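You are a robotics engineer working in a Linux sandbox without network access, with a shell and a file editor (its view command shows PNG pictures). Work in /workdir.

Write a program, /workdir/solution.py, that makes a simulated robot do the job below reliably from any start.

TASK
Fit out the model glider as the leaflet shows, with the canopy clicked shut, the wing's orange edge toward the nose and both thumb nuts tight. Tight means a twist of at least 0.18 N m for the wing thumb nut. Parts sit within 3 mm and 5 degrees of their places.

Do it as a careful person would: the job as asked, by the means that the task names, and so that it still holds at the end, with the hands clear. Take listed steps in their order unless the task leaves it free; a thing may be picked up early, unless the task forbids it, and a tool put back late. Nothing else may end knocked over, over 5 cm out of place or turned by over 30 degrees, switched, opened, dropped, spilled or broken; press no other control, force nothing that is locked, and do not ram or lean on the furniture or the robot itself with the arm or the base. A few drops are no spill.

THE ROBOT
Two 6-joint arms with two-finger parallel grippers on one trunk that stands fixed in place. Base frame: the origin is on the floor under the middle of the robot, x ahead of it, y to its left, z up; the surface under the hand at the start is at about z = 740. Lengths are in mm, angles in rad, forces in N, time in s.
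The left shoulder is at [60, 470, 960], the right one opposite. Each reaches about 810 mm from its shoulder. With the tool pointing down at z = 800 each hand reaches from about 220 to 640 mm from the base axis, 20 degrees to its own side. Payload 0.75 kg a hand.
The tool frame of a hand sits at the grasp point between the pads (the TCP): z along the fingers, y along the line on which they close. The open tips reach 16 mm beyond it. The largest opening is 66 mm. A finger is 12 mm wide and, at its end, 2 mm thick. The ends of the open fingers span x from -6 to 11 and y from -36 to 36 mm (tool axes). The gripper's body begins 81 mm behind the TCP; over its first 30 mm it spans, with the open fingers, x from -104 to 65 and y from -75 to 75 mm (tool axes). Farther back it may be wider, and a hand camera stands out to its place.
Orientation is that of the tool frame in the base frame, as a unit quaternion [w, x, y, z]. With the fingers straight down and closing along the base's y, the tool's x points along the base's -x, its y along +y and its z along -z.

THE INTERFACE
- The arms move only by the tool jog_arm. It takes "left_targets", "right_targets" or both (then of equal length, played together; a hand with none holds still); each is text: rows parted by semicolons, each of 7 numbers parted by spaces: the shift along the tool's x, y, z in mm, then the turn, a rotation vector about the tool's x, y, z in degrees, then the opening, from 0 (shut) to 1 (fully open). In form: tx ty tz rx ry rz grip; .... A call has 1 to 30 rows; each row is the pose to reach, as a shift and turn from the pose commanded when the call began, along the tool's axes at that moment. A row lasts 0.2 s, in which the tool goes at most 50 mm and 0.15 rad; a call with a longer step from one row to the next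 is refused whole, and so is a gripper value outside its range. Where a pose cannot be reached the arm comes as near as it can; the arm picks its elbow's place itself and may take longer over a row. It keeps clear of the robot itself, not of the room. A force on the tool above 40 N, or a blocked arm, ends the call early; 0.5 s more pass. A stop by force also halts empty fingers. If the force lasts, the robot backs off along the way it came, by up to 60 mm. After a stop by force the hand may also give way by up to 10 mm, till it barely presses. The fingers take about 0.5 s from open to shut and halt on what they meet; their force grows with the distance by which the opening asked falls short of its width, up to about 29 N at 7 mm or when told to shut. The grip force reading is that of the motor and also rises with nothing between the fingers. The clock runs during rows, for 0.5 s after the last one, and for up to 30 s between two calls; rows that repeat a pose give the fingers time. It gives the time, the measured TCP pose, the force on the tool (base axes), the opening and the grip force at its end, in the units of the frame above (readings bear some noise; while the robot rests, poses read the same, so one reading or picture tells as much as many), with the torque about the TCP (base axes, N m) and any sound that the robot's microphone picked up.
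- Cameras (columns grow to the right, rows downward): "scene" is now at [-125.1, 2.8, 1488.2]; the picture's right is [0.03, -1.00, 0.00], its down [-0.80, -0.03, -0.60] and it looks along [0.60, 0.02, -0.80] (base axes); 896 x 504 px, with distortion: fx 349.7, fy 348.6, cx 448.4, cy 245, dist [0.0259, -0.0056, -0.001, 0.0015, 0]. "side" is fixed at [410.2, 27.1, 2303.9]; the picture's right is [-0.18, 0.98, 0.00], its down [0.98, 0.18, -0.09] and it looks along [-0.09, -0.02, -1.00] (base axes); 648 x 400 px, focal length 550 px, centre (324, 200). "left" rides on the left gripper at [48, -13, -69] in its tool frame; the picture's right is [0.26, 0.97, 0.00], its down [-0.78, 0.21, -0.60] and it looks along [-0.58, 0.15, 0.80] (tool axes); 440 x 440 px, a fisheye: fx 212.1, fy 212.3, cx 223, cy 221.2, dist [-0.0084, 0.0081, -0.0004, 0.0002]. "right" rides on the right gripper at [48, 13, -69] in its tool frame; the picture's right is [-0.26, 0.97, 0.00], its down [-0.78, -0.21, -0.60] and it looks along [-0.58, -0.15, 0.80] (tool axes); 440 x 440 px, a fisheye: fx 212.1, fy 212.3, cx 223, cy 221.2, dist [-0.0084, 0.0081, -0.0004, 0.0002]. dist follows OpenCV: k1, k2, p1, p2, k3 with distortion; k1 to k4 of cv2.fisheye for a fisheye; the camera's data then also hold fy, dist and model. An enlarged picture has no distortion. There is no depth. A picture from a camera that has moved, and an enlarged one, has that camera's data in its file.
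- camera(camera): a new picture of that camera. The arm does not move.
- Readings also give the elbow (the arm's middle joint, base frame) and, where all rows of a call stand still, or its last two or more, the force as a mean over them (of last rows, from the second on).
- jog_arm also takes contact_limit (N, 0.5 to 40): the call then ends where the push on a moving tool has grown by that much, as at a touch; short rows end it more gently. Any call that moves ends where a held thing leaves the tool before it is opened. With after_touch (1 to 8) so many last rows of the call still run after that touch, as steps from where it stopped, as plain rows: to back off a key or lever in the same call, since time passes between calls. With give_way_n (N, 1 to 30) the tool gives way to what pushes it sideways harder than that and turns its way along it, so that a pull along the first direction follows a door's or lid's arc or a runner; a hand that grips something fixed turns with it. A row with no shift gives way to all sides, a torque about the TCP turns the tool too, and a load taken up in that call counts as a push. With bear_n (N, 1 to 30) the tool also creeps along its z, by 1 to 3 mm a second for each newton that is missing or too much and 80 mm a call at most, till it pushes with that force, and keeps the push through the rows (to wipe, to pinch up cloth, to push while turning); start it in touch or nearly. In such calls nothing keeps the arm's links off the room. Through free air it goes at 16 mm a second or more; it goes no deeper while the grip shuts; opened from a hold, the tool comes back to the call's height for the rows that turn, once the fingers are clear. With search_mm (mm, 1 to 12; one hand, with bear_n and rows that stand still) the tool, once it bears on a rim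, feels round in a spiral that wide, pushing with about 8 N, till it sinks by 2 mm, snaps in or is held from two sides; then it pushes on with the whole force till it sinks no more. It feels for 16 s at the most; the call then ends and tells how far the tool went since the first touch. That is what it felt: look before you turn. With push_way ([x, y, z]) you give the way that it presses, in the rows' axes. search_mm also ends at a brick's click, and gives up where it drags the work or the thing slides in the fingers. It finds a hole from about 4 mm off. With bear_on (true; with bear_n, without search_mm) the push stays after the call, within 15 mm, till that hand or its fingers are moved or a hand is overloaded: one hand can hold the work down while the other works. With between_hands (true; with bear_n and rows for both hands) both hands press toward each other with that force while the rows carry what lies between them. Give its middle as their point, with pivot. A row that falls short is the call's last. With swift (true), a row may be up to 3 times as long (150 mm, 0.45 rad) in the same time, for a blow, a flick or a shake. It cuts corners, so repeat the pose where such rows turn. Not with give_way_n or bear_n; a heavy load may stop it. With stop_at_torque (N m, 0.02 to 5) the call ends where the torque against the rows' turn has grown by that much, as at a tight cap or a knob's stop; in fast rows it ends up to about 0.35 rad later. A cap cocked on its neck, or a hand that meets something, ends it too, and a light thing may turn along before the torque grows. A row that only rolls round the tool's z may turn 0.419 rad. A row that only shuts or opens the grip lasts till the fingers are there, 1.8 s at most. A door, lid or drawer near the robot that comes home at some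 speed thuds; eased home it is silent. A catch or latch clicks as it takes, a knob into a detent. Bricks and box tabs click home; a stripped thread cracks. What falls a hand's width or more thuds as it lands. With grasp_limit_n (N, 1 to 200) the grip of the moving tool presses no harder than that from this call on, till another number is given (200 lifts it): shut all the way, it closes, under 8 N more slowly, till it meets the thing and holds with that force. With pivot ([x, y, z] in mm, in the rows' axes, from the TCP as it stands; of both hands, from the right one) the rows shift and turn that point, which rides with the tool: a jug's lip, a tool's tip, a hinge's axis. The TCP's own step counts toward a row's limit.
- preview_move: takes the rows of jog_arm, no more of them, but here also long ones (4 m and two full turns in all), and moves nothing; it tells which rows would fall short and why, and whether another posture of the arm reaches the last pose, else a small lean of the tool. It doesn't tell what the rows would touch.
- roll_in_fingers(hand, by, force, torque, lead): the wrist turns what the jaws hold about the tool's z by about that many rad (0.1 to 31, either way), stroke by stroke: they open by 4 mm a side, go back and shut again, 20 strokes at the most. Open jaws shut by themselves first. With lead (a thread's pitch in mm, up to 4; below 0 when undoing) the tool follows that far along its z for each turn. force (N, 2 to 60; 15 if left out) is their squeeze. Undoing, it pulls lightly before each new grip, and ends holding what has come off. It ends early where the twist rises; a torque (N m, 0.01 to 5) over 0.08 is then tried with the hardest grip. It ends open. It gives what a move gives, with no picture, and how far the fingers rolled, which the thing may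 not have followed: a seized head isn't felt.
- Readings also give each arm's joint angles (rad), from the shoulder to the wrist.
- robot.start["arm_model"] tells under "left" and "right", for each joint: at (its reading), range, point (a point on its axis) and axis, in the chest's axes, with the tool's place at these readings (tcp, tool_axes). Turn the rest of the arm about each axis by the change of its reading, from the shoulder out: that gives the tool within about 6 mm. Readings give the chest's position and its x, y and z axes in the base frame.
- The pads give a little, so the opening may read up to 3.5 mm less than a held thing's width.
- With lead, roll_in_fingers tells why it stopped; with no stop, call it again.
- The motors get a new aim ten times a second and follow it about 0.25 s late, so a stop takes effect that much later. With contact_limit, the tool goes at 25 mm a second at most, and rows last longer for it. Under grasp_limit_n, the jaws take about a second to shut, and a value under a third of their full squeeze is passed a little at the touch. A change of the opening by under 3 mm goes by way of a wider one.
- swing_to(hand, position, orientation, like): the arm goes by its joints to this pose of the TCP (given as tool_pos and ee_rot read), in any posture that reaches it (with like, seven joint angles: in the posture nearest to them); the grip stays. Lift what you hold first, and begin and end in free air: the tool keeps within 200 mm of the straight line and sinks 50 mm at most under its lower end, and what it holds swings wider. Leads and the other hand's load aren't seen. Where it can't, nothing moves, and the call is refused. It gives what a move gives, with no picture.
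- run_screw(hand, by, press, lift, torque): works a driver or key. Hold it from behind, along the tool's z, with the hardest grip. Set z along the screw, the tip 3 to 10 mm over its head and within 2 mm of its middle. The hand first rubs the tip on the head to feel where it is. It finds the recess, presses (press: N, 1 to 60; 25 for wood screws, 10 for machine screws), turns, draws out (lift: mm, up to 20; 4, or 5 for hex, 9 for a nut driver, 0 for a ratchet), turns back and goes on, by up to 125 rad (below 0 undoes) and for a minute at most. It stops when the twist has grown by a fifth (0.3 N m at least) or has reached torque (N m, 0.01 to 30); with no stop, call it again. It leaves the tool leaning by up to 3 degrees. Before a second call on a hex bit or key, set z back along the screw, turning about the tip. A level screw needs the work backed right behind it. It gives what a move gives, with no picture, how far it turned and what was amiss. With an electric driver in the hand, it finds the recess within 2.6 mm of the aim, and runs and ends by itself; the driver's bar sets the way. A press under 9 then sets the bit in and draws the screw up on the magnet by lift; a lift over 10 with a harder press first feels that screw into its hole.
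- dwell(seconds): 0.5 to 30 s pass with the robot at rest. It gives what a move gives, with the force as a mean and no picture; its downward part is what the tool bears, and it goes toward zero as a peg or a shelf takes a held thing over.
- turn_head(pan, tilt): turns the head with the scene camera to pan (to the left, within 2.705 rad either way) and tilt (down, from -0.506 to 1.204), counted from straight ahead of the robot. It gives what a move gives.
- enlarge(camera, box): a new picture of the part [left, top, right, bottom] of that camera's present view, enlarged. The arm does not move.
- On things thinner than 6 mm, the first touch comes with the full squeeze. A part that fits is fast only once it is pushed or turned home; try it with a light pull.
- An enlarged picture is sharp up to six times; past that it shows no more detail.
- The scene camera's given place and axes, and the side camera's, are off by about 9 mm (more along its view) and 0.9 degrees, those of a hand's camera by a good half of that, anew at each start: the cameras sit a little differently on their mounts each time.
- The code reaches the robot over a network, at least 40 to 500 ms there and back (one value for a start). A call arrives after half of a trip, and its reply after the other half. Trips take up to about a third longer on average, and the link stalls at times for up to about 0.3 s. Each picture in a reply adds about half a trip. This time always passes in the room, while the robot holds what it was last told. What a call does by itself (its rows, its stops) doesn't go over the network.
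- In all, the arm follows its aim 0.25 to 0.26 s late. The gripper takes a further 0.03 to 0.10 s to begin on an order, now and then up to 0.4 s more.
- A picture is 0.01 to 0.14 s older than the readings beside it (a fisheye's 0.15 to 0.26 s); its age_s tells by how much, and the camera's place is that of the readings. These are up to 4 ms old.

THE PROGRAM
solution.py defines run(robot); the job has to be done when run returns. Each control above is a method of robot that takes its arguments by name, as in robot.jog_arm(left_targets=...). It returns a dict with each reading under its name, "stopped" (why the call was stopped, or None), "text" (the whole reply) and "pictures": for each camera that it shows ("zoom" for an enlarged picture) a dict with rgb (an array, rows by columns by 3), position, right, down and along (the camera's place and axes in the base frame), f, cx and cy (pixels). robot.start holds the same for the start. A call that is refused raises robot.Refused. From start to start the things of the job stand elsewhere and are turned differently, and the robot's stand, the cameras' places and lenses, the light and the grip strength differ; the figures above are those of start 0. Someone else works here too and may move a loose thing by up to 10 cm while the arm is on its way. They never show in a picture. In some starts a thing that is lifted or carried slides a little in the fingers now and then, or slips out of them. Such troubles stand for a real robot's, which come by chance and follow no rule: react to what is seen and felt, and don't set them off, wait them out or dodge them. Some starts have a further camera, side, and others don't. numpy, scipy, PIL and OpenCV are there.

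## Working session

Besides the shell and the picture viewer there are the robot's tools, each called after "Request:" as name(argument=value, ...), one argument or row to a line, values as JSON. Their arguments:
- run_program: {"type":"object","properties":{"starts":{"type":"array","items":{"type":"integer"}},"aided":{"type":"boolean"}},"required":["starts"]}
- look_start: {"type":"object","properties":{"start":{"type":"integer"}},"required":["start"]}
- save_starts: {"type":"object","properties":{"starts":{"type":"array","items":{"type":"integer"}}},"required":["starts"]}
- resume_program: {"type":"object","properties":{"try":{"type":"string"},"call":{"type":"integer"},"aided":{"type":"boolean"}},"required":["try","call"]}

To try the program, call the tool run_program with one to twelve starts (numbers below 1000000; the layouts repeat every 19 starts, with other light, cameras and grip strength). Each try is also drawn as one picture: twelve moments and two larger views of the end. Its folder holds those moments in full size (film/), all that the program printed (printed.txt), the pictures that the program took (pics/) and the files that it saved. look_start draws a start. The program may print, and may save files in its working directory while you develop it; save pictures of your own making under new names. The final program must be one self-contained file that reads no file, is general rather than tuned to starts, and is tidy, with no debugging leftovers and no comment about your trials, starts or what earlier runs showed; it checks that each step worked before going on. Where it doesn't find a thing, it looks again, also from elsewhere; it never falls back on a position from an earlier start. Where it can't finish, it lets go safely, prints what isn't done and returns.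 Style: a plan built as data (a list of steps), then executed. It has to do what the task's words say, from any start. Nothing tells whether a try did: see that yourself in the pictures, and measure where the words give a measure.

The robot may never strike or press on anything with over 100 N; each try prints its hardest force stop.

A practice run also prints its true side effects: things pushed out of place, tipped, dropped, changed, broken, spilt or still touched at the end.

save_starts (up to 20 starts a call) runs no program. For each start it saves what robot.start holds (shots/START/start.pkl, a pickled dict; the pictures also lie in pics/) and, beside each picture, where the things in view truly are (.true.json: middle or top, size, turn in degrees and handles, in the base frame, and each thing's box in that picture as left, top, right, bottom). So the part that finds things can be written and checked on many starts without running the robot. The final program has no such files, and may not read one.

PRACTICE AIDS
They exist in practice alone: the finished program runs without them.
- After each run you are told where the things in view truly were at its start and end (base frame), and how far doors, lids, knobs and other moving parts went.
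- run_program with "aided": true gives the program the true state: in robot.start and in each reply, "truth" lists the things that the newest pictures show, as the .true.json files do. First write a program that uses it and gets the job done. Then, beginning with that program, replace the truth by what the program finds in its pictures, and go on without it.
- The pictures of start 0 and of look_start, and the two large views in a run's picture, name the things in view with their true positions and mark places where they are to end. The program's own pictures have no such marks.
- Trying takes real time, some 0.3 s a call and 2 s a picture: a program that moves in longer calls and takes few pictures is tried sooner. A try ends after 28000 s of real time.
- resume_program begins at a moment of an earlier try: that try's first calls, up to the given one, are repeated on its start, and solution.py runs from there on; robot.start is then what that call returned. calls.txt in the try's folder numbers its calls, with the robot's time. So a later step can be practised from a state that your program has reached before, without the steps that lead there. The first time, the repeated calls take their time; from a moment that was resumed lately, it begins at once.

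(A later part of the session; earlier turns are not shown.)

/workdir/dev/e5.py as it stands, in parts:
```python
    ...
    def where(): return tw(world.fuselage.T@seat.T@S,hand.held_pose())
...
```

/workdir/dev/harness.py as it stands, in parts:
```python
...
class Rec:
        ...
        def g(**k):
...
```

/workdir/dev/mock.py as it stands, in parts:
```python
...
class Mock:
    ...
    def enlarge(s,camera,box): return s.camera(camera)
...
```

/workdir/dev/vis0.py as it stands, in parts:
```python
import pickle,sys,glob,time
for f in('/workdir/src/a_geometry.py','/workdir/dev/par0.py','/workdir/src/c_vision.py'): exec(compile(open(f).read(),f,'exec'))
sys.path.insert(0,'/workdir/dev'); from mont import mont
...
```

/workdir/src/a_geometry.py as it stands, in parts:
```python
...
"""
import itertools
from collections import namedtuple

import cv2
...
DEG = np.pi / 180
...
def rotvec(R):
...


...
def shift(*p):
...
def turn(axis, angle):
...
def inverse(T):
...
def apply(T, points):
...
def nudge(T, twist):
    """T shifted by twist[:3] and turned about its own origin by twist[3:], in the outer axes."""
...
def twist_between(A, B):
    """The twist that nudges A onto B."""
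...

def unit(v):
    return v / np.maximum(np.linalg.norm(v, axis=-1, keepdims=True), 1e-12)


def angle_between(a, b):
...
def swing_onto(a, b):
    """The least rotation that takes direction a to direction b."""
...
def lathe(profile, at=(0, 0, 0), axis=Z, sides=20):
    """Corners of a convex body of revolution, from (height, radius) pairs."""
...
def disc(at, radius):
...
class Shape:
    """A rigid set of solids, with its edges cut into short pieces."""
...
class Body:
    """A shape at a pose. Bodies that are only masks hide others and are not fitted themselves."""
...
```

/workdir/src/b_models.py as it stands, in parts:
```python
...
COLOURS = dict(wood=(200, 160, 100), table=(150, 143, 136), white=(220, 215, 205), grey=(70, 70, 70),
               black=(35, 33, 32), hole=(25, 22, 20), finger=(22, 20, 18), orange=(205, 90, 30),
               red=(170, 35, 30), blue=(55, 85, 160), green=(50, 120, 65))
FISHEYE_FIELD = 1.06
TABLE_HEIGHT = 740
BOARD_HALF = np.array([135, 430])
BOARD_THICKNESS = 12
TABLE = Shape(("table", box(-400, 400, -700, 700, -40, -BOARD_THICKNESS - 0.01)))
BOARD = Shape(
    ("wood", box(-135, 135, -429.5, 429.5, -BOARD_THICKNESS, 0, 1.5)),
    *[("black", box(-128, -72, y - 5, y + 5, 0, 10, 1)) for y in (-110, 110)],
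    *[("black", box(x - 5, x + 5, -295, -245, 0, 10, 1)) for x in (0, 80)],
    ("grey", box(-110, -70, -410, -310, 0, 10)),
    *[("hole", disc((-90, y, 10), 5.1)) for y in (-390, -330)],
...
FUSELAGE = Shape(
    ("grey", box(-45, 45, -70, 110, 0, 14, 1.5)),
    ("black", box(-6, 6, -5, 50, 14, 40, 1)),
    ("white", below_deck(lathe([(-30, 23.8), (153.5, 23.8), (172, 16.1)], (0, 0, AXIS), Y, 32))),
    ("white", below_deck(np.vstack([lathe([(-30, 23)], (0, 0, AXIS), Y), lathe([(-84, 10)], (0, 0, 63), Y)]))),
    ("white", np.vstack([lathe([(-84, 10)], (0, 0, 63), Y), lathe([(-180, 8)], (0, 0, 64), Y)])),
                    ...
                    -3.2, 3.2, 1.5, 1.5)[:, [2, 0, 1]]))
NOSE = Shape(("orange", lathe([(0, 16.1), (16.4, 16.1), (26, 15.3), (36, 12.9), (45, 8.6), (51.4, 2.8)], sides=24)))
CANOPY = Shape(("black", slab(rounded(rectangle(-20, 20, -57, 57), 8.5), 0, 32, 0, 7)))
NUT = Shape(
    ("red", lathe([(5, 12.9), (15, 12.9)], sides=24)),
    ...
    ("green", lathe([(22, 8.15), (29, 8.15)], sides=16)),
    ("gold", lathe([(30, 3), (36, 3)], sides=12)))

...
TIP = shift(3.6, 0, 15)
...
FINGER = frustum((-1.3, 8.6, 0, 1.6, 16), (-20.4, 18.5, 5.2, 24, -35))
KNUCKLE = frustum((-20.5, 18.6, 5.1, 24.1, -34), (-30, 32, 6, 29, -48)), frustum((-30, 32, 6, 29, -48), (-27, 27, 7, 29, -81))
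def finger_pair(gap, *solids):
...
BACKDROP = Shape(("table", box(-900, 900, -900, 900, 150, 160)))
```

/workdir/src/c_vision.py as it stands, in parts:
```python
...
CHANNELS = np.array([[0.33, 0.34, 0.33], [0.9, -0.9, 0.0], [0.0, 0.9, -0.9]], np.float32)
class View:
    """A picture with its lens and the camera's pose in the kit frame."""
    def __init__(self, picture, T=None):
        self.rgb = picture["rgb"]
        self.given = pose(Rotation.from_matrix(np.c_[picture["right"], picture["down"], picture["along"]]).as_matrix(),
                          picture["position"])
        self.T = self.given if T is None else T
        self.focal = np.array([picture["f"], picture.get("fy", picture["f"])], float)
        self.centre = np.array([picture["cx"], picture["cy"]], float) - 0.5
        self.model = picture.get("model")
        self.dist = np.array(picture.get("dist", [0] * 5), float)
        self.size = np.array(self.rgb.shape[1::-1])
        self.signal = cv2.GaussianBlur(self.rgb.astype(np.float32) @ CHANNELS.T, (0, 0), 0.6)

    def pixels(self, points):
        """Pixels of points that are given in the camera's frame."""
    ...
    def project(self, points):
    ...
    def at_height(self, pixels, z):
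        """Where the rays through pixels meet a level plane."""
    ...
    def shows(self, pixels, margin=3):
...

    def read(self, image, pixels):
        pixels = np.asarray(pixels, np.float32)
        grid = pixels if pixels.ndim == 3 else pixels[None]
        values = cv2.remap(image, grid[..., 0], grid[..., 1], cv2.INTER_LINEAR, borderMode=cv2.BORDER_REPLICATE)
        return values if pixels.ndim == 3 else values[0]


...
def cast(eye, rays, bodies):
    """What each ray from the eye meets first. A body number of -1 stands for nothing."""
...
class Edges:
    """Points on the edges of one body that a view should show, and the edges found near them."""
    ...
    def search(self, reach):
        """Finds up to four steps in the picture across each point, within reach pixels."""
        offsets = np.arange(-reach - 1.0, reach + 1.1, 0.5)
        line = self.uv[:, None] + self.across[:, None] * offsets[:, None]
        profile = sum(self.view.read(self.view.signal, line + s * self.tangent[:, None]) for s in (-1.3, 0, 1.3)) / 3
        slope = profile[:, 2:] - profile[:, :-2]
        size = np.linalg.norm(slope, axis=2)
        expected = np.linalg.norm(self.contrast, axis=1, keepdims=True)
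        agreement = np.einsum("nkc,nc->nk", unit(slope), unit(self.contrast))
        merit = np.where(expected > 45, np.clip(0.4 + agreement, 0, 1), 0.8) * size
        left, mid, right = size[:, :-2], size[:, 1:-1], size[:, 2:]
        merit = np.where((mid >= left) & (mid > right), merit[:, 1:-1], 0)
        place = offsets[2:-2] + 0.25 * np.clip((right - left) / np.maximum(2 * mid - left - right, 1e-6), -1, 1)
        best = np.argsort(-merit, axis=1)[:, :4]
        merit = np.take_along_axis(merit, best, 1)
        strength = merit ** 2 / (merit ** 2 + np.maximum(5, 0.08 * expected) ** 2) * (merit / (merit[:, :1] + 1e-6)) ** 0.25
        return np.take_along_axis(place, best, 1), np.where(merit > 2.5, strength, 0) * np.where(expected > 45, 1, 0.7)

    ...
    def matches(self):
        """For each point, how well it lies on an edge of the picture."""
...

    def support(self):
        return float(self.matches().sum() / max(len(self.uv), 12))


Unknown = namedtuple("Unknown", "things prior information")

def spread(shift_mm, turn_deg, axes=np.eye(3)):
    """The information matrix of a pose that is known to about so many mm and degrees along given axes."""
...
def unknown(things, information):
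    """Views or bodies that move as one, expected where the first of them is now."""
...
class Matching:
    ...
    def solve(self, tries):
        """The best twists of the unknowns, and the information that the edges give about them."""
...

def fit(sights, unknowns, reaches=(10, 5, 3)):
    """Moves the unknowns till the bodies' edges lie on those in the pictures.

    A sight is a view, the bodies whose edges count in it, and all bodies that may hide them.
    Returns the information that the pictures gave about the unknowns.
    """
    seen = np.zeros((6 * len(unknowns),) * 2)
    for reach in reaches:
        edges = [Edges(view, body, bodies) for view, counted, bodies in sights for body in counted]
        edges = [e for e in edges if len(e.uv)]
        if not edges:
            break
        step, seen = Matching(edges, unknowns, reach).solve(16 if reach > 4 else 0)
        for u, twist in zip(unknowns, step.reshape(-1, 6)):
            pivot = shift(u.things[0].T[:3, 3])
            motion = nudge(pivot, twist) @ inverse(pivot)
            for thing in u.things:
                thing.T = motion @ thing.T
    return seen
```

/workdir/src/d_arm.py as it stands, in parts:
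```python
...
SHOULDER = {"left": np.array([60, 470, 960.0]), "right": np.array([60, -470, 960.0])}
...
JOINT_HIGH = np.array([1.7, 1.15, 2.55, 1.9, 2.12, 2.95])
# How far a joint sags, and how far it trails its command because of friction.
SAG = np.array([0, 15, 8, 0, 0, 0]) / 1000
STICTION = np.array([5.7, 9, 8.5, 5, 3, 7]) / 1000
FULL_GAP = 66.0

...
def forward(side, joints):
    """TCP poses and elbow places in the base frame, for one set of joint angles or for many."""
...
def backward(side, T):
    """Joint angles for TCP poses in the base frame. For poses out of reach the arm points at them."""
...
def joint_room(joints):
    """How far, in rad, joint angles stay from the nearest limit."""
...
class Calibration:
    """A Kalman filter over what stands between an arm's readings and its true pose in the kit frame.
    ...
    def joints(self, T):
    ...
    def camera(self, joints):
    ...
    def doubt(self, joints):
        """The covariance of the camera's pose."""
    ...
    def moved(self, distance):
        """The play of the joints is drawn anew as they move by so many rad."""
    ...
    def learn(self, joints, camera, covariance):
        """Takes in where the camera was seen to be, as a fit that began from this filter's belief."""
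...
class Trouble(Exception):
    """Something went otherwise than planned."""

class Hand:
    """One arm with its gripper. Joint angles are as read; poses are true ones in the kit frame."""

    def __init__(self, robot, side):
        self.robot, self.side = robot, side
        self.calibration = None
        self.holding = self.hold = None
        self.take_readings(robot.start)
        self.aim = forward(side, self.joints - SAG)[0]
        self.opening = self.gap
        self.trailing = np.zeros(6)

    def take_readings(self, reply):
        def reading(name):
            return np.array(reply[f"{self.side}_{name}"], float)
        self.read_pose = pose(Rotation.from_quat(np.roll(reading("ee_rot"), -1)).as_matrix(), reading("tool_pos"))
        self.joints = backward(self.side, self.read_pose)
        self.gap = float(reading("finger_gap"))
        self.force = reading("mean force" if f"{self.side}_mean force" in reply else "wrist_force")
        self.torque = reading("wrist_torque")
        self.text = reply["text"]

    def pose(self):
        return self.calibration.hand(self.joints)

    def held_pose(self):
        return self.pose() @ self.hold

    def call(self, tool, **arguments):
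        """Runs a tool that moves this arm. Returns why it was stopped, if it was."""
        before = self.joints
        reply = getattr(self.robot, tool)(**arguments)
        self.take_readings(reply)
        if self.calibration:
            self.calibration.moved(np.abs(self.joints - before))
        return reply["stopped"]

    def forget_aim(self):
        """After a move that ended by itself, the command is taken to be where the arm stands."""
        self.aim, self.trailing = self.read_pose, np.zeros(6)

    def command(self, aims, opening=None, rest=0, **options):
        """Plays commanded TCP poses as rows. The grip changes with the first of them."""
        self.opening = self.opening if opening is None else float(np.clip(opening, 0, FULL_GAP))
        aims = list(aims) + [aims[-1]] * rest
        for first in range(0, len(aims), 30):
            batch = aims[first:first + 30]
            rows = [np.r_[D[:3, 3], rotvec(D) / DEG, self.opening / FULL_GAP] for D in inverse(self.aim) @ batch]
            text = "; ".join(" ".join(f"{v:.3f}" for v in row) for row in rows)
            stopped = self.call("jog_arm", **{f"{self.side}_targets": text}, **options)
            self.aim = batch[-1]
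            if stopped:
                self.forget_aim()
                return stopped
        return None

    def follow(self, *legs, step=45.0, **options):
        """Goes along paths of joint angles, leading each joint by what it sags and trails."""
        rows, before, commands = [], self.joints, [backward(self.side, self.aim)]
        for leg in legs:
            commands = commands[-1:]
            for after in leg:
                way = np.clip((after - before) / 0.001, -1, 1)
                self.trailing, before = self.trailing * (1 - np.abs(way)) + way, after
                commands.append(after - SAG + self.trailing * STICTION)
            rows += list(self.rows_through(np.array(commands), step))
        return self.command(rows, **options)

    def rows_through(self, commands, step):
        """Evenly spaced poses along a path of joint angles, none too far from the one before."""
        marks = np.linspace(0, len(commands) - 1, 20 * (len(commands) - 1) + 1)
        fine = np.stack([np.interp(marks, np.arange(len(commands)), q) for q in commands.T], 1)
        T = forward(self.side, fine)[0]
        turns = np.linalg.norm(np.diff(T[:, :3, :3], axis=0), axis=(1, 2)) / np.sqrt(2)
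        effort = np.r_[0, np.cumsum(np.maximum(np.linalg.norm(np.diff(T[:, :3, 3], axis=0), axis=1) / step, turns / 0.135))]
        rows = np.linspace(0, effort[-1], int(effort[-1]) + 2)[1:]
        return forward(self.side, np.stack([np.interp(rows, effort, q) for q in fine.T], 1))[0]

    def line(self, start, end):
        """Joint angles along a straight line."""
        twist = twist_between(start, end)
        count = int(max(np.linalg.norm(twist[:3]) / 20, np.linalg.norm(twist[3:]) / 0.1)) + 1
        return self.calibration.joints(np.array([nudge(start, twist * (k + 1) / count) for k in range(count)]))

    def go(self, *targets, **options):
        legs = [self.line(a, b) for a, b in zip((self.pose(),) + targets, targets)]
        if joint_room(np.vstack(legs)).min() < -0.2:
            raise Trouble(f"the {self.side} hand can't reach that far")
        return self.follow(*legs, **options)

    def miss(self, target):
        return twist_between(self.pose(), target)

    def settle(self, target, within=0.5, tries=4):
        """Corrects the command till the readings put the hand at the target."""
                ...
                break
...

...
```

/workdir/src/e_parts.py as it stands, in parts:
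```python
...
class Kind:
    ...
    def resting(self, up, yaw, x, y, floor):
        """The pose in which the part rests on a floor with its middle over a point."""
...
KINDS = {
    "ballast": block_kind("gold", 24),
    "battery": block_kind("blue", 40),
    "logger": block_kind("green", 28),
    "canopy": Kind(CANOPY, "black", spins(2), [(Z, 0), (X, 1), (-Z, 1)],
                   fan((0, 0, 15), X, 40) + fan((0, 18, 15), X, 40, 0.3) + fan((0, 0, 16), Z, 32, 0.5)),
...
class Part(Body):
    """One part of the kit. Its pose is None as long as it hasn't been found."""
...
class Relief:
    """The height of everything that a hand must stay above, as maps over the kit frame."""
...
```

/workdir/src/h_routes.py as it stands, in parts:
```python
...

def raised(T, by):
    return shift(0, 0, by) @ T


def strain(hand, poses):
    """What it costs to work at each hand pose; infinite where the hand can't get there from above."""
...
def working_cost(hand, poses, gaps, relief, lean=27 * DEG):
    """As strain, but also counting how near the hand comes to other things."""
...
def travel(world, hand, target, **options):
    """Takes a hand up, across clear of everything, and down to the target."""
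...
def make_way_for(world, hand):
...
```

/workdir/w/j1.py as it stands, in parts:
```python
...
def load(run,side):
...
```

View /workdir/w/m.png

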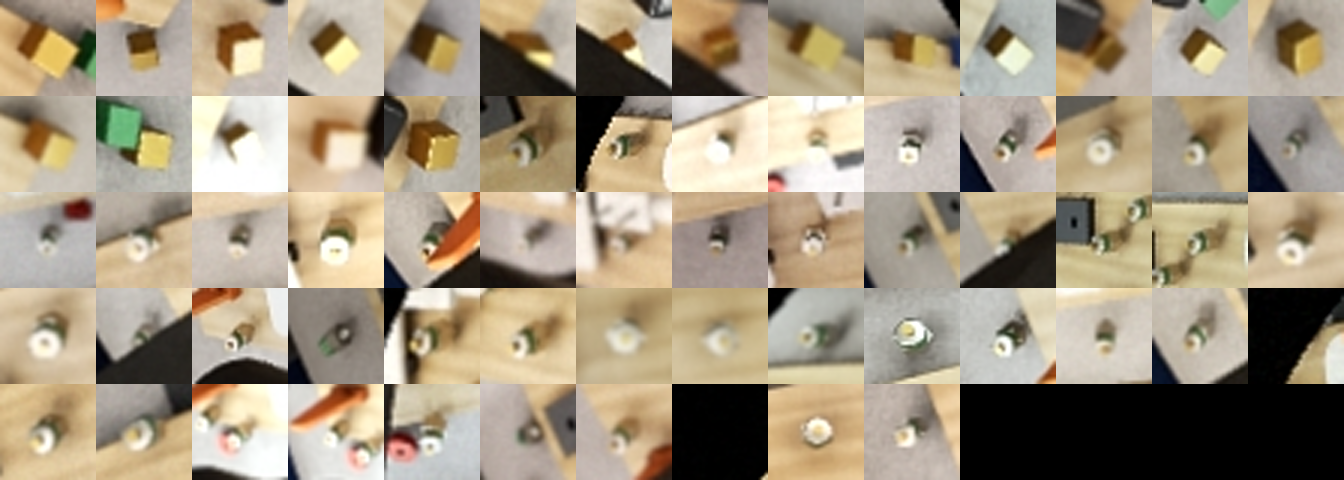

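```bash
cd /workdir; python3 - <<'EOF'
import cv2,glob,json,pickle
for f in sorted(glob.glob('runs/00[4-9]*/pics/*zoom.png'))[::6][:8]:
    d=json.load(open(f[:-4]+'.json')); print(f,cv2.imread(f).shape,d['f'],d['cx'],d['cy'],d.get('age_s'))
calls=pickle.load(open('runs/009_start8/calls.pkl','rb'))
for n,t,k,r in calls:
    if n in(5,128,160): print(k,{a:b for a,b in r.items() if not a.startswith(('left_','right','chest','text'))}); 
calls=pickle.load(open('runs/009_start27/calls.pkl','rb'))
for n,t,k,r in calls:
    if t.startswith('roll'): print(k,{a:b for a,b in r.items() if not a.startswith(('left','right_','chest','text'))}); 
EOF
```

```text
runs/007_start0/pics/005_zoom.png (506, 896, 3) 1603.5 1011.4 206.8 0.032
runs/007_start0/pics/017_zoom.png (440, 440, 3) 602.5 264.8 503.3 0.255
runs/007_start0/pics/045_zoom.png (440, 440, 3) 418.8 295.2 436.0 0.238
runs/007_start0/pics/070_zoom.png (440, 440, 3) 527.7 189.2 445.3 0.235
runs/007_start0/pics/096_zoom.png (440, 440, 3) 433.8 158.7 424.8 0.205
runs/007_start0/pics/124_zoom.png (440, 440, 3) 438.9 156.7 792.8 0.235
runs/008_start15/pics/012_zoom.png (506, 896, 3) 1261.8 -1.3 669.2 0.035
runs/008_start15/pics/026_zoom.png (440, 440, 3) 924.9 172.8 653.6 0.227
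{'camera': 'left', 'box': [110, 110, 330, 330]} {'stopped': None, '1.61 times; it has an f, cx and cy of its own': ''}
{'left_targets': '0.208 0.129 2.948 -0.007 0.002 0.823 0.000; 0.208 0.129 2.948 -0.007 0.002 0.823 0.000; 0.208 0.129 2.948 -0.007 0.002 0.823 0.000'} {'stopped': None, 't': 213.8, "left joints allow a turn about the tool's z of": [5.411, -0.524], 'head pan, tilt': [0.143, 0.948], 'heard': 'snap'}
{'left_targets': '0.000 0.000 0.000 0.000 0.000 0.000 0.000; 0.000 0.000 0.000 0.000 0.000 0.000 0.000; 0.000 0.000 0.000 0.000 0.000 0.000 0.000', 'bear_n': 6, 'search_mm': 4, 'push_way': [0.9989464949820575, 0.028597323404587878, -0.03589001612086223]} {'stopped': 'stopped in row 3 (left hand): it sank and bears again, or is held from two sides; the commanded pose is now the measured one', 't': 261.2, "left joints allow a turn about the tool's z of": [5.236, -0.698], 'the left tool went since the first touch': [-3.5, -13.8, 0.2], 'head pan, tilt': [0.143, 0.948], 'stopped in row 3 (left hand)': 'it sank and bears again, or is held from two sides; the commanded pose is now the measured one'}
{'hand': 'right', 'by': 15, 'lead': 1.0, 'torque': 0.25, 'force': 20} {'stopped': 'the grip shut on nothing', 't': 257.9, 'head pan, tilt': [-0.082, 1.045], 'fingers rolled': 5.236, 'strokes': 2}
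{'hand': 'right', 'by': 15, 'lead': 1.0, 'torque': 0.25, 'force': 20} {'stopped': 'the jaws are shut, and hold nothing', 't': 260.3, 'head pan, tilt': [-0.082, 1.045], 'fingers rolled': 0.0, 'strokes': 0}
{'hand': 'right', 'by': 15, 'lead': 1.0, 'torque': 0.25, 'force': 20} {'stopped': 'the jaws are shut, and hold nothing', 't': 262.7, 'head pan, tilt': [-0.082, 1.045], 'fingers rolled': 0.0, 'strokes': 0}
{'hand': 'right', 'by': 15, 'lead': 1.0, 'torque': 0.25, 'force': 20} {'stopped': 'the jaws are shut, and hold nothing', 't': 306.4, 'head pan, tilt': [-0.082, 1.045], 'stops so far': '3, the hardest at 62 N', 'fingers rolled': 0.0, 'strokes': 0}
{'hand': 'right', 'by': 15, 'lead': 1.0, 'torque': 0.25, 'force': 20} {'stopped': 'the jaws are shut, and hold nothing', 't': 308.9, 'head pan, tilt': [-0.082, 1.045], 'stops so far': '3, the hardest at 62 N', 'fingers rolled': 0.0, 'strokes': 0}
{'hand': 'right', 'by': 15, 'lead': 1.0, 'torque': 0.25, 'force': 20} {'stopped': 'the jaws are shut, and hold nothing', 't': 311.3, 'head pan, tilt': [-0.082, 1.045], 'stops so far': '3, the hardest at 62 N', 'fingers rolled': 0.0, 'strokes': 0}
```

```bash
cd /workdir; python3 - <<'EOF'
s=open('src/d_arm.py').read()
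s=s.replace('''# How far a joint sags, and how far it trails its command because of friction.
SAG = np.array([0, 15, 8, 0, 0, 0]) / 1000
STICTION = np.array([5.7, 9, 8.5, 5, 3, 7]) / 1000
''','''# How far a joint sags, and how far it trails a slow command because of friction.
SAG = np.array([0, 20, 10, 0, 0, 0]) / 1000
TRAIL = np.array([5.7, 13.5, 9, 3, 3, 4.5]) / 1000
JOINT_SETS = np.array(list(itertools.product((0, 1), repeat=6)))
''')
a=s.index('class Hand:')
s=s[:a]+'''class Hand:
    """One arm with its gripper. Joint angles are as read; poses are true ones in the kit frame.

    The arm takes only moves relative to its last command, so the hand keeps a belief about that
    command, its aim, and corrects it whenever the readings show how far the joints trail.
    """

    def __init__(self, robot, side):
        self.robot, self.side = robot, side
        self.calibration = None
        self.holding = self.hold = None
        self.take_readings(robot.start)
        self.given_mount = inverse(self.read_pose) @ View(robot.start["pictures"][side]).given
        self.set_lead(np.zeros(6))
        self.opening = FULL_GAP
        self.sounds = []

    def take_readings(self, reply):
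        def reading(name):
            return np.array(reply[f"{self.side}_{name}"], float)
        self.read_pose = pose(Rotation.from_quat(np.roll(reading("ee_rot"), -1)).as_matrix(), reading("tool_pos"))
        self.joints = backward(self.side, self.read_pose)
        self.gap = float(reading("finger_gap"))
        self.force = reading("mean force" if f"{self.side}_mean force" in reply else "wrist_force")

    def pose(self):
        return self.calibration.hand(self.joints)

    def held_pose(self):
        return self.pose() @ self.hold

    def as_read(self, way):
        """A direction of the kit frame in the base axes of the readings."""
        return self.read_pose[:3, :3] @ self.pose()[:3, :3].T @ way

    def resistance(self, way):
        """The force that the hand meets along a direction."""
        return float(-self.force @ self.as_read(way))

    def lead(self):
        return backward(self.side, self.aim) + SAG - self.joints

    def set_lead(self, lead):
        self.aim = forward(self.side, self.joints - SAG + lead)[0]

    def note_trailing(self, ways, least):
        """In free air a joint that has just moved trails by at least a share of its friction."""
        lead = self.lead()
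        self.set_lead(np.where(ways, ways * np.clip(ways * lead, least * TRAIL, TRAIL), np.clip(lead, -TRAIL, TRAIL)))

    def call(self, tool, **arguments):
        """Runs a tool that moves this arm. Returns why it was stopped, if it was."""
        before = self.joints
        reply = getattr(self.robot, tool)(**arguments)
        self.take_readings(reply)
        self.calibration.moved(np.abs(self.joints - before))
        self.sounds += re.findall(r"\\w+", str(reply.get("heard", "")))
        if reply["stopped"] or tool != "jog_arm" or "bear_n" in arguments:
            self.set_lead(np.zeros(6))
        return reply["stopped"]

    def command(self, aims, opening=None, rest=0, **options):
        """Plays commanded TCP poses as rows. The grip changes with the first of them."""
        self.opening = self.opening if opening is None else float(np.clip(opening, 0, FULL_GAP))
        aims = list(aims) + [aims[-1]] * rest
        for first in range(0, len(aims), 30):
            batch = aims[first:first + 30]
            rows = [np.r_[D[:3, 3], rotvec(D) / DEG, self.opening / FULL_GAP] for D in inverse(self.aim) @ batch]
            text = "; ".join(" ".join(f"{v:.3f}" for v in row) for row in rows)
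            self.aim = batch[-1]
            stopped = self.call("jog_arm", **{f"{self.side}_targets": text}, **options)
            if stopped:
                return stopped
        return None

    def rows_through(self, commands, step):
        """Evenly spaced poses along a path of joint angles, none too far from the one before."""
        marks = np.linspace(0, len(commands) - 1, 20 * (len(commands) - 1) + 1)
        fine = np.stack([np.interp(marks, np.arange(len(commands)), q) for q in np.transpose(commands)], 1)
        T = forward(self.side, fine)[0]
        turns = np.linalg.norm(np.diff(T[:, :3, :3], axis=0), axis=(1, 2)) / np.sqrt(2)
        effort = np.r_[0, np.cumsum(np.maximum(np.linalg.norm(np.diff(T[:, :3, 3], axis=0), axis=1) / step, turns / 0.135))]
        rows = np.linspace(0, effort[-1], int(effort[-1]) + 2)[1:]
        return list(forward(self.side, np.stack([np.interp(rows, effort, q) for q in fine.T], 1))[0])

    def follow(self, *legs, step=45.0, free=True, **options):
        """Goes along paths of joint angles, leading each joint by what it sags and trails."""
        rows, before, commands = [], self.joints, [backward(self.side, self.aim)]
        lead, ways = np.clip(self.lead(), -TRAIL, TRAIL), np.zeros(6)
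        for leg in legs:
            commands = commands[-1:]
            for after in leg:
                way = np.sign(after - before) * (np.abs(after - before) > 0.002)
                lead, ways = np.where(way, way * TRAIL * (1 if step < 10 else 0.8), lead), np.where(way, way, ways)
                commands += [before + 0.1 * (after - before) - SAG + lead, after - SAG + lead]
                before = after
            rows += self.rows_through(commands, step)
        start = self.joints
        stopped = self.command(rows, **options)
        if free and not stopped:
            self.note_trailing(ways * (np.abs(self.joints - start) > 0.004), 0.5)
        return stopped

    def line(self, start, end):
        """Joint angles along a straight line."""
        twist = twist_between(start, end)
        count = int(max(np.linalg.norm(twist[:3]) / 20, np.linalg.norm(twist[3:]) / 0.1)) + 1
        return self.calibration.joints(np.array([nudge(start, twist * (k + 1) / count) for k in range(count)]))

    def go(self, *targets, **options):
        legs = [self.line(a, b) for a, b in zip((self.pose(),) + targets, targets)]
        if joint_room(np.vstack(legs)).min() < -0.25:
            raise Trouble(f"the {self.side} hand can't reach that far")
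        return self.follow(*legs, **options)

    def miss(self, target, way):
        """The twist to a target, weighted by what matters on a move along the way, and the weights."""
        weights = block_diag(np.eye(3) - 0.6 * np.outer(way, way), np.eye(3) * 0.7 / DEG)
        return weights @ twist_between(self.pose(), target), weights

    def creep(self, target, way=Z, free=True):
        """A small exact move. Joints whose reversal would do more harm than good are left still."""
        miss, weights = self.miss(target, way)
        here, lead = self.pose(), self.lead()
        J = weights @ np.array([twist_between(here, T) for T in self.calibration.hand(self.joints + 1e-5 * np.eye(6))]).T / 1e-5
        changes = np.linalg.pinv(J * JOINT_SETS[:, None]) @ miss * JOINT_SETS
        doubts = (0.2 * np.abs(np.sign(changes) * TRAIL - lead) + 0.04 * np.abs(changes)) * JOINT_SETS * np.linalg.norm(J, axis=0)
        change = changes[(((changes @ J.T - miss) ** 2).sum(1) + (doubts ** 2).sum(1)).argmin()]
        start, lead = self.joints, np.where(change, np.sign(change) * TRAIL, lead)
        commands = [backward(self.side, self.aim), start + 0.2 * change - SAG + lead, start + change - SAG + lead]
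        stopped = self.command(self.rows_through(commands, 3 if free else 2), rest=1 if free else 2)
        if free and not stopped:
            self.note_trailing(np.sign(change) * ((self.joints - start) * np.sign(change) > 0.0015), 0.85)

    def settle(self, target, way=Z, within=0.5, tries=4):
        """Creeps on till the readings put the hand at the target."""
        for _ in range(tries):
            if np.linalg.norm(self.miss(target, way)[0]) < within:
                break
            self.creep(target, way)

    def push(self, way, distance, **options):
        """Moves the command on along a direction, whatever the hand meets."""
        steps = np.linspace(0, distance, int(abs(distance) / 2) + 2)[1:]
        return self.command([shift(self.as_read(way) * s) @ self.aim for s in steps], rest=2, **options)

    def relax(self):
        """Takes the load off a hand that leans on something, without moving it."""
        for _ in range(5):
            if np.linalg.norm(self.force * (0.4, 0.4, 1)) < 3:
                break
            self.command([shift(np.clip(self.force / (3, 3, 2), -12, 12)) @ self.aim], rest=2)
        self.set_lead(np.zeros(6))

    def grip(self, opening, **options):
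        return self.command([self.aim], opening=opening, **options)
'''
open('src/d_arm.py','w').write(s)
s=open('src/a_geometry.py').read()
s=s.replace('import itertools\n','import itertools\nimport re\n')
s=s.replace('''def unit(v):''','''def raised(T, by):
    return shift(0, 0, by) @ T


def unit(v):''')
open('src/a_geometry.py','w').write(s)
s=open('src/h_routes.py').read()
s=s.replace('''def raised(T, by):
    return shift(0, 0, by) @ T


''','')
open('src/h_routes.py','w').write(s)
s=open('src/b_models.py').read()
s=s.replace("red=(170, 35, 30), blue=(55, 85, 160), green=(50, 120, 65))","red=(170, 35, 30), blue=(55, 85, 160), green=(50, 120, 65), gold=(200, 165, 75))")
s=s.replace('''NOSE = Shape(("orange", lathe([(0, 16.1), (16.4, 16.1), (26, 15.3), (36, 12.9), (45, 8.6), (51.4, 2.8)], sides=24)))''','''NOSE = Shape(
    ("orange", lathe([(0, 16.1), (16.4, 16.1), (26, 15.3), (36, 12.9), (45, 8.6), (51.4, 2.8)], sides=24)),
    ("hole", disc((0, 0, 0.25), 6.3)))''')
s=s.replace('''    ("gold", lathe([(30, 3), (36, 3)], sides=12)))''','''    ("brass", lathe([(30, 3), (36, 3)], sides=12)))''')
open('src/b_models.py','w').write(s)
s=open('src/c_vision.py').read()
s=s.replace('''    def support(self):
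        return float(self.matches().sum() / max(len(self.uv), 12))
''','''    def support(self):
        """The share of the expected edges that the picture shows."""
        weights = np.where(np.linalg.norm(self.contrast, axis=1) > 45, 1, 0.5)
        return float(self.matches() @ weights / max(weights.sum(), 10))
''').replace("np.where(merit > 2.5, strength, 0) * np.where(expected > 45, 1, 0.7)","np.where(merit > 2.5, strength, 0) * np.where(expected > 45, 1, 0.8)")
s=s.replace('''        self.signal = cv2.GaussianBlur(self.rgb.astype(np.float32) @ CHANNELS.T, (0, 0), 0.6)
''','''        self.signal = cv2.GaussianBlur(self.rgb.astype(np.float32) @ CHANNELS.T, (0, 0), 0.6)
        self.masks = []
''')
s=s.replace('''    def read(self, image, pixels):''','''    def faces(self, points, margin=3):
        """Which points of the kit frame lie within the picture."""
        return self.shows(self.project(points), margin) & ((np.atleast_2d(points) - self.T[:3, 3]) @ self.T[:3, 2] > 10)

    def read(self, image, pixels):''')
s=s.replace("def fit(sights, unknowns, reaches=(10, 5, 3)):","def fit(sights, unknowns, reaches, tries=16):").replace(".solve(16 if reach > 4 else 0)",".solve(tries if reach > 4 else 0)")
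open('src/c_vision.py','w').write(s)
EOF
cat > src/f_world.py <<'EOF'
# ---------------------------------------------------------------- keeping track of the work

class World:
    """Where the board, the fuselage, the parts and the hands are believed to be."""
    FUSELAGE_FLOOR = spread((0.3, 0.3, 0.03), (0.03, 0.03, 0.15))

    def __init__(self, robot):
        self.robot = robot
        self.hands = {side: Hand(robot, side) for side in ("left", "right")}
        self.table, self.board = Body(TABLE, np.eye(4)), Body(BOARD, np.eye(4))
        self.fuselage = Body(FUSELAGE, shift(10, 0, 0))
        self.fuselage_doubt = np.linalg.inv(spread((8, 8, 0.03), (0.03, 0.03, 3)))
        self.parts = [Part(name) for name in KINDS for _ in range(2 if name in ("nut", "sensor") else 1)]
        self.base = None

    def other(self, hand):
        return self.hands["left" if hand.side == "right" else "right"]

    def held(self):
        return [hand.holding for hand in self.hands.values() if hand.holding]

    def glider(self):
        return [self.fuselage] + [part for part in self.parts if part.seat]

    def standing(self, *but):
        """All bodies at rest whose places are known."""
        away = self.held() + list(but)
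        return [self.board, self.fuselage] + [p for p in self.parts if p.T is not None and p not in away]

    def relief(self, *but):
        return Relief(self.standing(*but), self.base)

    def disturb(self, shift_mm=1.5, turn_deg=1.0):
        """Notes that the glider has been touched and may have slid."""
        self.fuselage_doubt = self.fuselage_doubt + np.linalg.inv(spread((shift_mm, shift_mm, 1e-3), (1e-3, 1e-3, turn_deg)))

    def scenery(self, view, *more):
        """The bodies in a view; the fingers in it only hide things."""
        return [self.table] + self.standing(*more) + view.masks + list(more)

    def support(self, body, view):
        return Edges(view, body, self.scenery(view, *([body] if isinstance(body, Part) else []))).support()

    def find_board(self, picture):
        """Finds the board in a picture of the scene camera and sets up the kit frame. Tells whether it did."""
        view, top, cell = View(picture), TABLE_HEIGHT + BOARD_THICKNESS, 5
        colour = view.rgb.astype(np.float32) + 12
        yellow = np.clip((colour[..., 1] - colour[..., 2]) / colour.sum(2), 0, 0.15)
        grid = np.mgrid[-450:451:cell, -800:801:cell].transpose(1, 2, 0)
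        pattern = np.pad(np.ones(2 * BOARD_HALF // cell, np.float32), 6)
        found = []
        for yaw in np.arange(-45, 46, 2.5) * DEG:
            frame = shift(450, 0, top) @ turn(Z, yaw)
            pixels = view.project(apply(frame, np.c_[grid.reshape(-1, 2), np.zeros(grid.size // 2)]))
            match = cv2.matchTemplate(view.read(yellow, pixels.reshape(grid.shape)), pattern, cv2.TM_CCOEFF_NORMED)
            corner = np.unravel_index(match.argmax(), match.shape)
            found.append((match.max(), frame @ shift(*(grid[corner] + (np.array(pattern.shape) - 1) * cell / 2), 0)))
        view.T = inverse(max(found, key=lambda f: f[0])[1]) @ view.given
        fit([(view, [self.board, self.fuselage], self.scenery(view))], [unknown([view], spread((25, 25, 10), (1, 1, 2)))], (10, 6, 4, 3))
        if self.support(self.board, view) < 0.3:
            return False
        # The board lies level on the table, whatever the error of the camera's mount.
        seen = view.given @ inverse(view.T)
        eye = view.given[:3, 3]
        place = eye + (seen[:3, 3] - eye) * (top - eye[2]) / (seen[2, 3] - eye[2])
        self.base = inverse(pose(turn(Z, rotvec(seen)[2]), place))
        for side, hand in self.hands.items():
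            hand.calibration = Calibration(side, self.base, inverse(TIP) @ hand.given_mount)
        return True

    @staticmethod
    def find_fingers(hand, views):
        """Finds where the camera truly sits on a hand, from the outline of the open fingers."""
        fingers = Body(finger_pair(hand.gap, FINGER), np.eye(4))
        bodies = [fingers, Body(finger_pair(hand.gap, *KNUCKLE), np.eye(4), mask=True), Body(BACKDROP, np.eye(4))]
        given = inverse(TIP) @ hand.given_mount
        for view in views:
            view.T = given
        fit([(view, [fingers], bodies) for view in views], [unknown(views, spread((4, 4, 8), 0.4, given))], (35, 20, 8, 3))
        hand.calibration.mount = views[0].T
        return max(Edges(view, fingers, bodies).support() for view in views) > 0.6

    def snap(self, hand):
        """Takes a picture with a hand's camera."""
        view = View(self.robot.camera(camera=hand.side)["pictures"][hand.side])
        hand.read_pose = view.given @ inverse(hand.given_mount)
        hand.joints = backward(hand.side, hand.read_pose)
        return view

    def zoom(self, hand, view, point, span=85.0):
        """An enlarged picture of the surroundings of a point in the hand's present view."""
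        half = np.clip(view.focal[0] * np.arctan(span / np.linalg.norm(point - view.T[:3, 3])), 37, 115)
        middle = np.clip(view.project(point)[0], half, view.size - half)
        box = [int(v) for v in np.r_[middle - half, middle + half]]
        close = View(self.robot.enlarge(camera=hand.side, box=box)["pictures"]["zoom"])
        close.T, close.masks = view.T @ inverse(view.given) @ close.given, view.masks
        return close

    def look(self, hand, view=None):
        """Learns from a picture where the hand, the glider and the part in the fingers are."""
        view, calibration = view or self.snap(hand), hand.calibration
        view.T = calibration.camera(hand.joints)
        view.masks = [Body(finger_pair(hand.gap, FINGER, *KNUCKLE), hand.pose(), mask=True)]
        if hand.holding:
            self.fit_hold(hand, view)
            view.masks.append(Body(hand.holding.shape, hand.held_pose(), mask=True))
        covariance = self.fit_view(view, calibration.doubt(hand.joints))
        calibration.learn(hand.joints, view.T, covariance)
        if hand.holding:
            hand.holding.T = hand.held_pose()
        return view

    def fit_view(self, view, doubt):
        """Fits the camera and the glider to a picture. Returns the covariance of the camera's pose."""
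        glider = self.glider()
        unknowns = [unknown([view] + view.masks, np.linalg.inv(doubt)), unknown(glider, np.linalg.inv(self.fuselage_doubt))]
        near = max(view.T[2, 3] - 50, 90)
        blur = view.focal[0] * np.sqrt(np.trace(doubt[:3, :3] + self.fuselage_doubt[:3, :3]) / near ** 2 + np.trace(doubt[3:, 3:]))
        reaches = (45, 25, 12, 5, 3) if blur > 12 else (22, 8, 3) if blur > 5 else (12, 5, 3)
        seen = fit([(view, [self.board] + glider, self.scenery(view))], unknowns, reaches)
        covariance = np.linalg.inv(seen + block_diag(*[u.information for u in unknowns]))
        self.fuselage_doubt = np.diag(np.maximum(np.diag(covariance[6:, 6:]), 1 / np.diag(self.FUSELAGE_FLOOR)))
        return covariance[:6, :6]

    def fit_hold(self, hand, view):
        """Measures how the held part sits between the fingers, allowing that it has slid."""
        part, T, results = hand.holding, hand.pose(), []
        for information, reaches, handicap in ((spread((1.2, 0.6, 1.2), (0.8, 1.2, 0.6), T), (10, 5, 3), 0),
                                               (spread((5, 1, 5), (3, 10, 3), T), (35, 16, 6, 3), 0.07)):
            part.T = T @ hand.hold
            fit([(view, [part], self.scenery(view, part))], [unknown([Body(None, T), part], information)], reaches)
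            results.append((self.support(part, view) - handicap, inverse(T) @ part.T))
        hand.hold_support, hand.hold = max(results, key=lambda r: r[0])

    def fit_part(self, part, views, information, reaches, tries=16):
        """Fits a part that stands still to pictures. Returns how well the last of them bears it out."""
        sights = [(view, [part], self.scenery(view, part)) for view in views]
        fit(sights, [unknown([Body(None, shift(part.middle())), part], information)], reaches, tries)
        return self.support(part, views[-1])
EOF
cat > src/i_finding.py <<'EOF'
# ---------------------------------------------------------------- finding the parts

# Where the kit's holders keep a part. These are the first places to look at.
HOLDERS = {"wing": shift(-100, 0, 10) @ turn(Z, 90 * DEG), "tailplane": shift(40, -270, 10),
           "fin": shift(75, -370, 0), "nose": shift(90, 322, 34) @ turn(X, -90 * DEG)}
SPOTS = np.array([(x, y, 0.0) for x in (-80, 90) for y in (-410, -260, -90, 90, 260, 410)])
FLOORS = np.array([0, -BOARD_THICKNESS, 10])
LEVEL = spread((5, 5, 0.3), (0.3, 0.3, 8))
LOOSE = spread((4, 4, 4), (10, 10, 10))
SURE = 0.55


def floor_under(point):
    return 0.0 if (np.abs(point[:2]) < BOARD_HALF).all() else -BOARD_THICKNESS


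def look_at(world, point, distance=160.0, hand=None, unlike=()):
    """Brings a hand's camera over a point, from elsewhere than the given places, and looks."""
    turns = np.array([turn(Z, yaw) @ turn(Y, np.pi + lean) for yaw in np.arange(0, 360, 15) * DEG for lean in np.arange(-45, 46, 15) * DEG])
    poses = shift(point) @ turns @ shift(-35, 0, -distance)
    relief, options = world.relief(), []
    for candidate in [hand] if hand else world.hands.values():
        eyes = (poses @ candidate.calibration.mount)[:, :3, 3]
        cost = working_cost(candidate, poses, FULL_GAP, relief) + 0.3 * np.abs(candidate.calibration.joints(poses) - candidate.joints).max(1)
        for place in unlike:
            cost += 3 * np.clip(1 - np.linalg.norm(eyes - place, axis=1) / (0.7 * distance + 40), 0, None)
        options.append((cost.min() + np.linalg.norm(point - apply(world.base, SHOULDER[candidate.side])) / 150, candidate, poses[cost.argmin()]))
    cost, hand, target = min(options, key=lambda o: o[0])
    if not np.isfinite(cost):
        raise Trouble("no hand can get a view of that place")
    make_way_for(world, hand)
    travel(world, hand, target, opening=FULL_GAP, rest=1)
    return hand, world.look(hand)


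class Standouts:
    """A map of how a view differs from the bare board and table."""
    CELL = 3.0

    def __init__(self, world, view):
        foot = view.at_height(view.centre, 0.0)[0] * 0.4 + view.T[:3, 3] * 0.6
        grid = np.mgrid[-330:331:self.CELL, -330:331:self.CELL].transpose(1, 2, 0) + foot[:2]
        self.points = np.c_[grid.reshape(-1, 2), np.full(grid.size // 2, 6.0)]
        self.view, self.size = view, grid.shape[:2]
        self.signal = view.read(view.signal, view.project(self.points).reshape(grid.shape))
        self.open = (view.faces(self.points, 6) & (apply(inverse(world.base), self.points)[:, 0] > 176)
                     & (np.abs(self.points[:, :2]) < BOARD_HALF + 170).all(1))
        hits = self.hits([world.table] + world.standing() + view.masks)
        self.bare, self.floor = np.zeros(self.size, np.float32), np.zeros_like(self.signal)
        for number in (0, 1):
            surface = cv2.erode(np.float32((hits[0] == number) & (hits[1] == 0)), np.ones((3, 3)))
            weight = surface
            for _ in range(4):
                mean = cv2.GaussianBlur(self.signal * weight[..., None], (0, 0), 12) / (cv2.GaussianBlur(weight, (0, 0), 12)[..., None] + 1e-6)
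                weight = surface / (1 + ((self.signal - mean) ** 2).sum(2) / 15 ** 2) ** 2
            self.bare += surface
            self.floor += mean * surface[..., None]

    def hits(self, bodies):
        """For each cell, the body and the solid that the view shows there."""
        eye = self.view.T[:3, 3]
        hits, numbers = cast(eye, unit(self.points[self.open] - eye), bodies), np.full((2, len(self.points)), -1)
        numbers[:, self.open] = hits.body, hits.solid
        return numbers.reshape(2, *self.size)

    def explain(self, part):
        self.bare *= 1 - cv2.dilate(np.float32(self.hits([part])[0] == 0), np.ones((5, 5)))

    def places(self, kind, count):
        """The places that stand out most in the way that a kind of part would."""
        weights = np.array([0.5, 1, 1], np.float32)
        change = (self.signal - self.floor) * weights
        merit = np.linalg.norm(change, axis=2)
        if kind.paint not in ("gold", "steel"):
            along = (change * unit((CHANNELS @ COLOURS[kind.paint] - self.floor) * weights)).sum(2)
            merit = np.clip(3 * along - 2 * merit, 0, None)
        radius = min(np.ptp(kind.shape.corners, axis=0).mean() / 2, 25)
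        merit = cv2.GaussianBlur(np.float32(np.minimum(merit, 70) * self.bare), (0, 0), 0.6 * radius / self.CELL).ravel()
        places = []
        while len(places) < count and merit.max() > 7:
            places.append(self.points[merit.argmax()])
            merit[np.linalg.norm(self.points - places[-1], axis=1) < 1.5 * radius + 8] = 0
        return places


def has_paint(world, part, view):
    """Whether the picture has the part's colour where the part is believed to be."""
    eye, bodies = view.T[:3, 3], world.scenery(view, part)
    points = apply(part.T, part.kind.centre + np.concatenate([s * (part.kind.skin - part.kind.centre) for s in (0.3, 0.55, 0.8)]))
    points = points[view.faces(points)]
    hits = cast(eye, unit(points - eye), bodies)
    materials = np.array([solid.material for solid in part.shape.solids])
    own = (hits.body == len(bodies) - 1) & (materials[hits.solid % len(materials)] == part.kind.paint)
    if own.sum() < 3:
        return False
    light, *tint = view.read(view.signal, view.project(points[own])).mean(0)
    if part.kind.paint in ("black", "white", "steel"):
        return np.hypot(*tint) < 0.3 * light + 18 and dict(black=light < 130, white=light > 110, steel=light > 35)[part.kind.paint]
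    return np.hypot(*tint) > 14 and angle_between(np.array(tint), (CHANNELS @ COLOURS[part.kind.paint])[1:]) < 40 * DEG


def level_pose(part):
    """The nearest pose in which the part rests on a floor, and by how much it is turned from that."""
    kind = part.kind
    ups = np.array([S[:3, :3] @ up for S in kind.symmetries for up, _ in kind.rests]) @ part.T[:3, :3].T
    up = ups[ups[:, 2].argmax()]
    T = shift(part.middle()) @ pose(swing_onto(up, Z)) @ shift(-part.middle()) @ part.T
    bottom = apply(T, kind.shape.corners)[:, 2].min()
    floor = FLOORS[np.abs(FLOORS - bottom).argmin()] if len(part.views) > 1 else floor_under(part.middle())
    return raised(T, floor - bottom), angle_between(up, Z)


def refine(world, part, view, reaches=(16, 6, 3)):
    """Fits a loose part to a new picture and to the one before. Returns how well it matches."""
    part.views = part.views[-1:] + [view]
    support = world.fit_part(part, part.views, LOOSE, reaches)
    loose, (level, tilt) = part.T, level_pose(part)
    if tilt < 12 * DEG:
        part.T = level
        level_support = world.fit_part(part, part.views, LEVEL, (10, 5, 3))
        if level_support > support - 0.05:
            return level_support
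    part.T = loose
    return support


def recognise(world, part, view, place):
    """Tries a part in all the ways it can lie at a place in a view. Returns how well the best matches."""
    kind, floor, guesses = part.kind, floor_under(place), []
    for up, _ in kind.rests:
        for yaw in kind.yaws(up, 20 * DEG):
            height = apply(kind.resting(up, yaw, 0, 0, floor), kind.centre)[2]
            part.T = kind.resting(up, yaw, *view.at_height(view.project(place), height)[0, :2], floor)
            guesses.append((world.fit_part(part, [view], LEVEL, (18, 6), tries=3), part.T))
    results = []
    for _, part.T in sorted(guesses, key=lambda g: -g[0])[:5]:
        part.views = []
        results.append((refine(world, part, view) * has_paint(world, part, view), part.T))
    support, part.T = max(results, key=lambda r: r[0])
    return support


def search_view(world, hand, view, wanted):
    """Looks for lost parts in the hand's present view."""
    standouts, closeups = None, []

    def closeup(place):
        for close in closeups:
            if close.faces(place, 110)[0]:
                return close
        closeups.append(world.zoom(hand, view, place))
        return closeups[-1]

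    for part in sorted(wanted, key=lambda p: (p.name not in HOLDERS, p.kind.paint in ("gold", "steel"))):
        if part.name in HOLDERS and view.faces(HOLDERS[part.name][:3, 3], 25)[0]:
            part.T, part.views = HOLDERS[part.name], [view]
            if world.fit_part(part, [view], LEVEL, (10, 5, 3)) > SURE and has_paint(world, part, view):
                continue
        part.T = None
        standouts = standouts or Standouts(world, view)
        for place in standouts.places(part.kind, 3):
            if recognise(world, part, view if part.name == "wing" else closeup(place), place) > SURE:
                standouts.explain(part)
                break
            part.T = None
EOF
```

```text
(no output)
```

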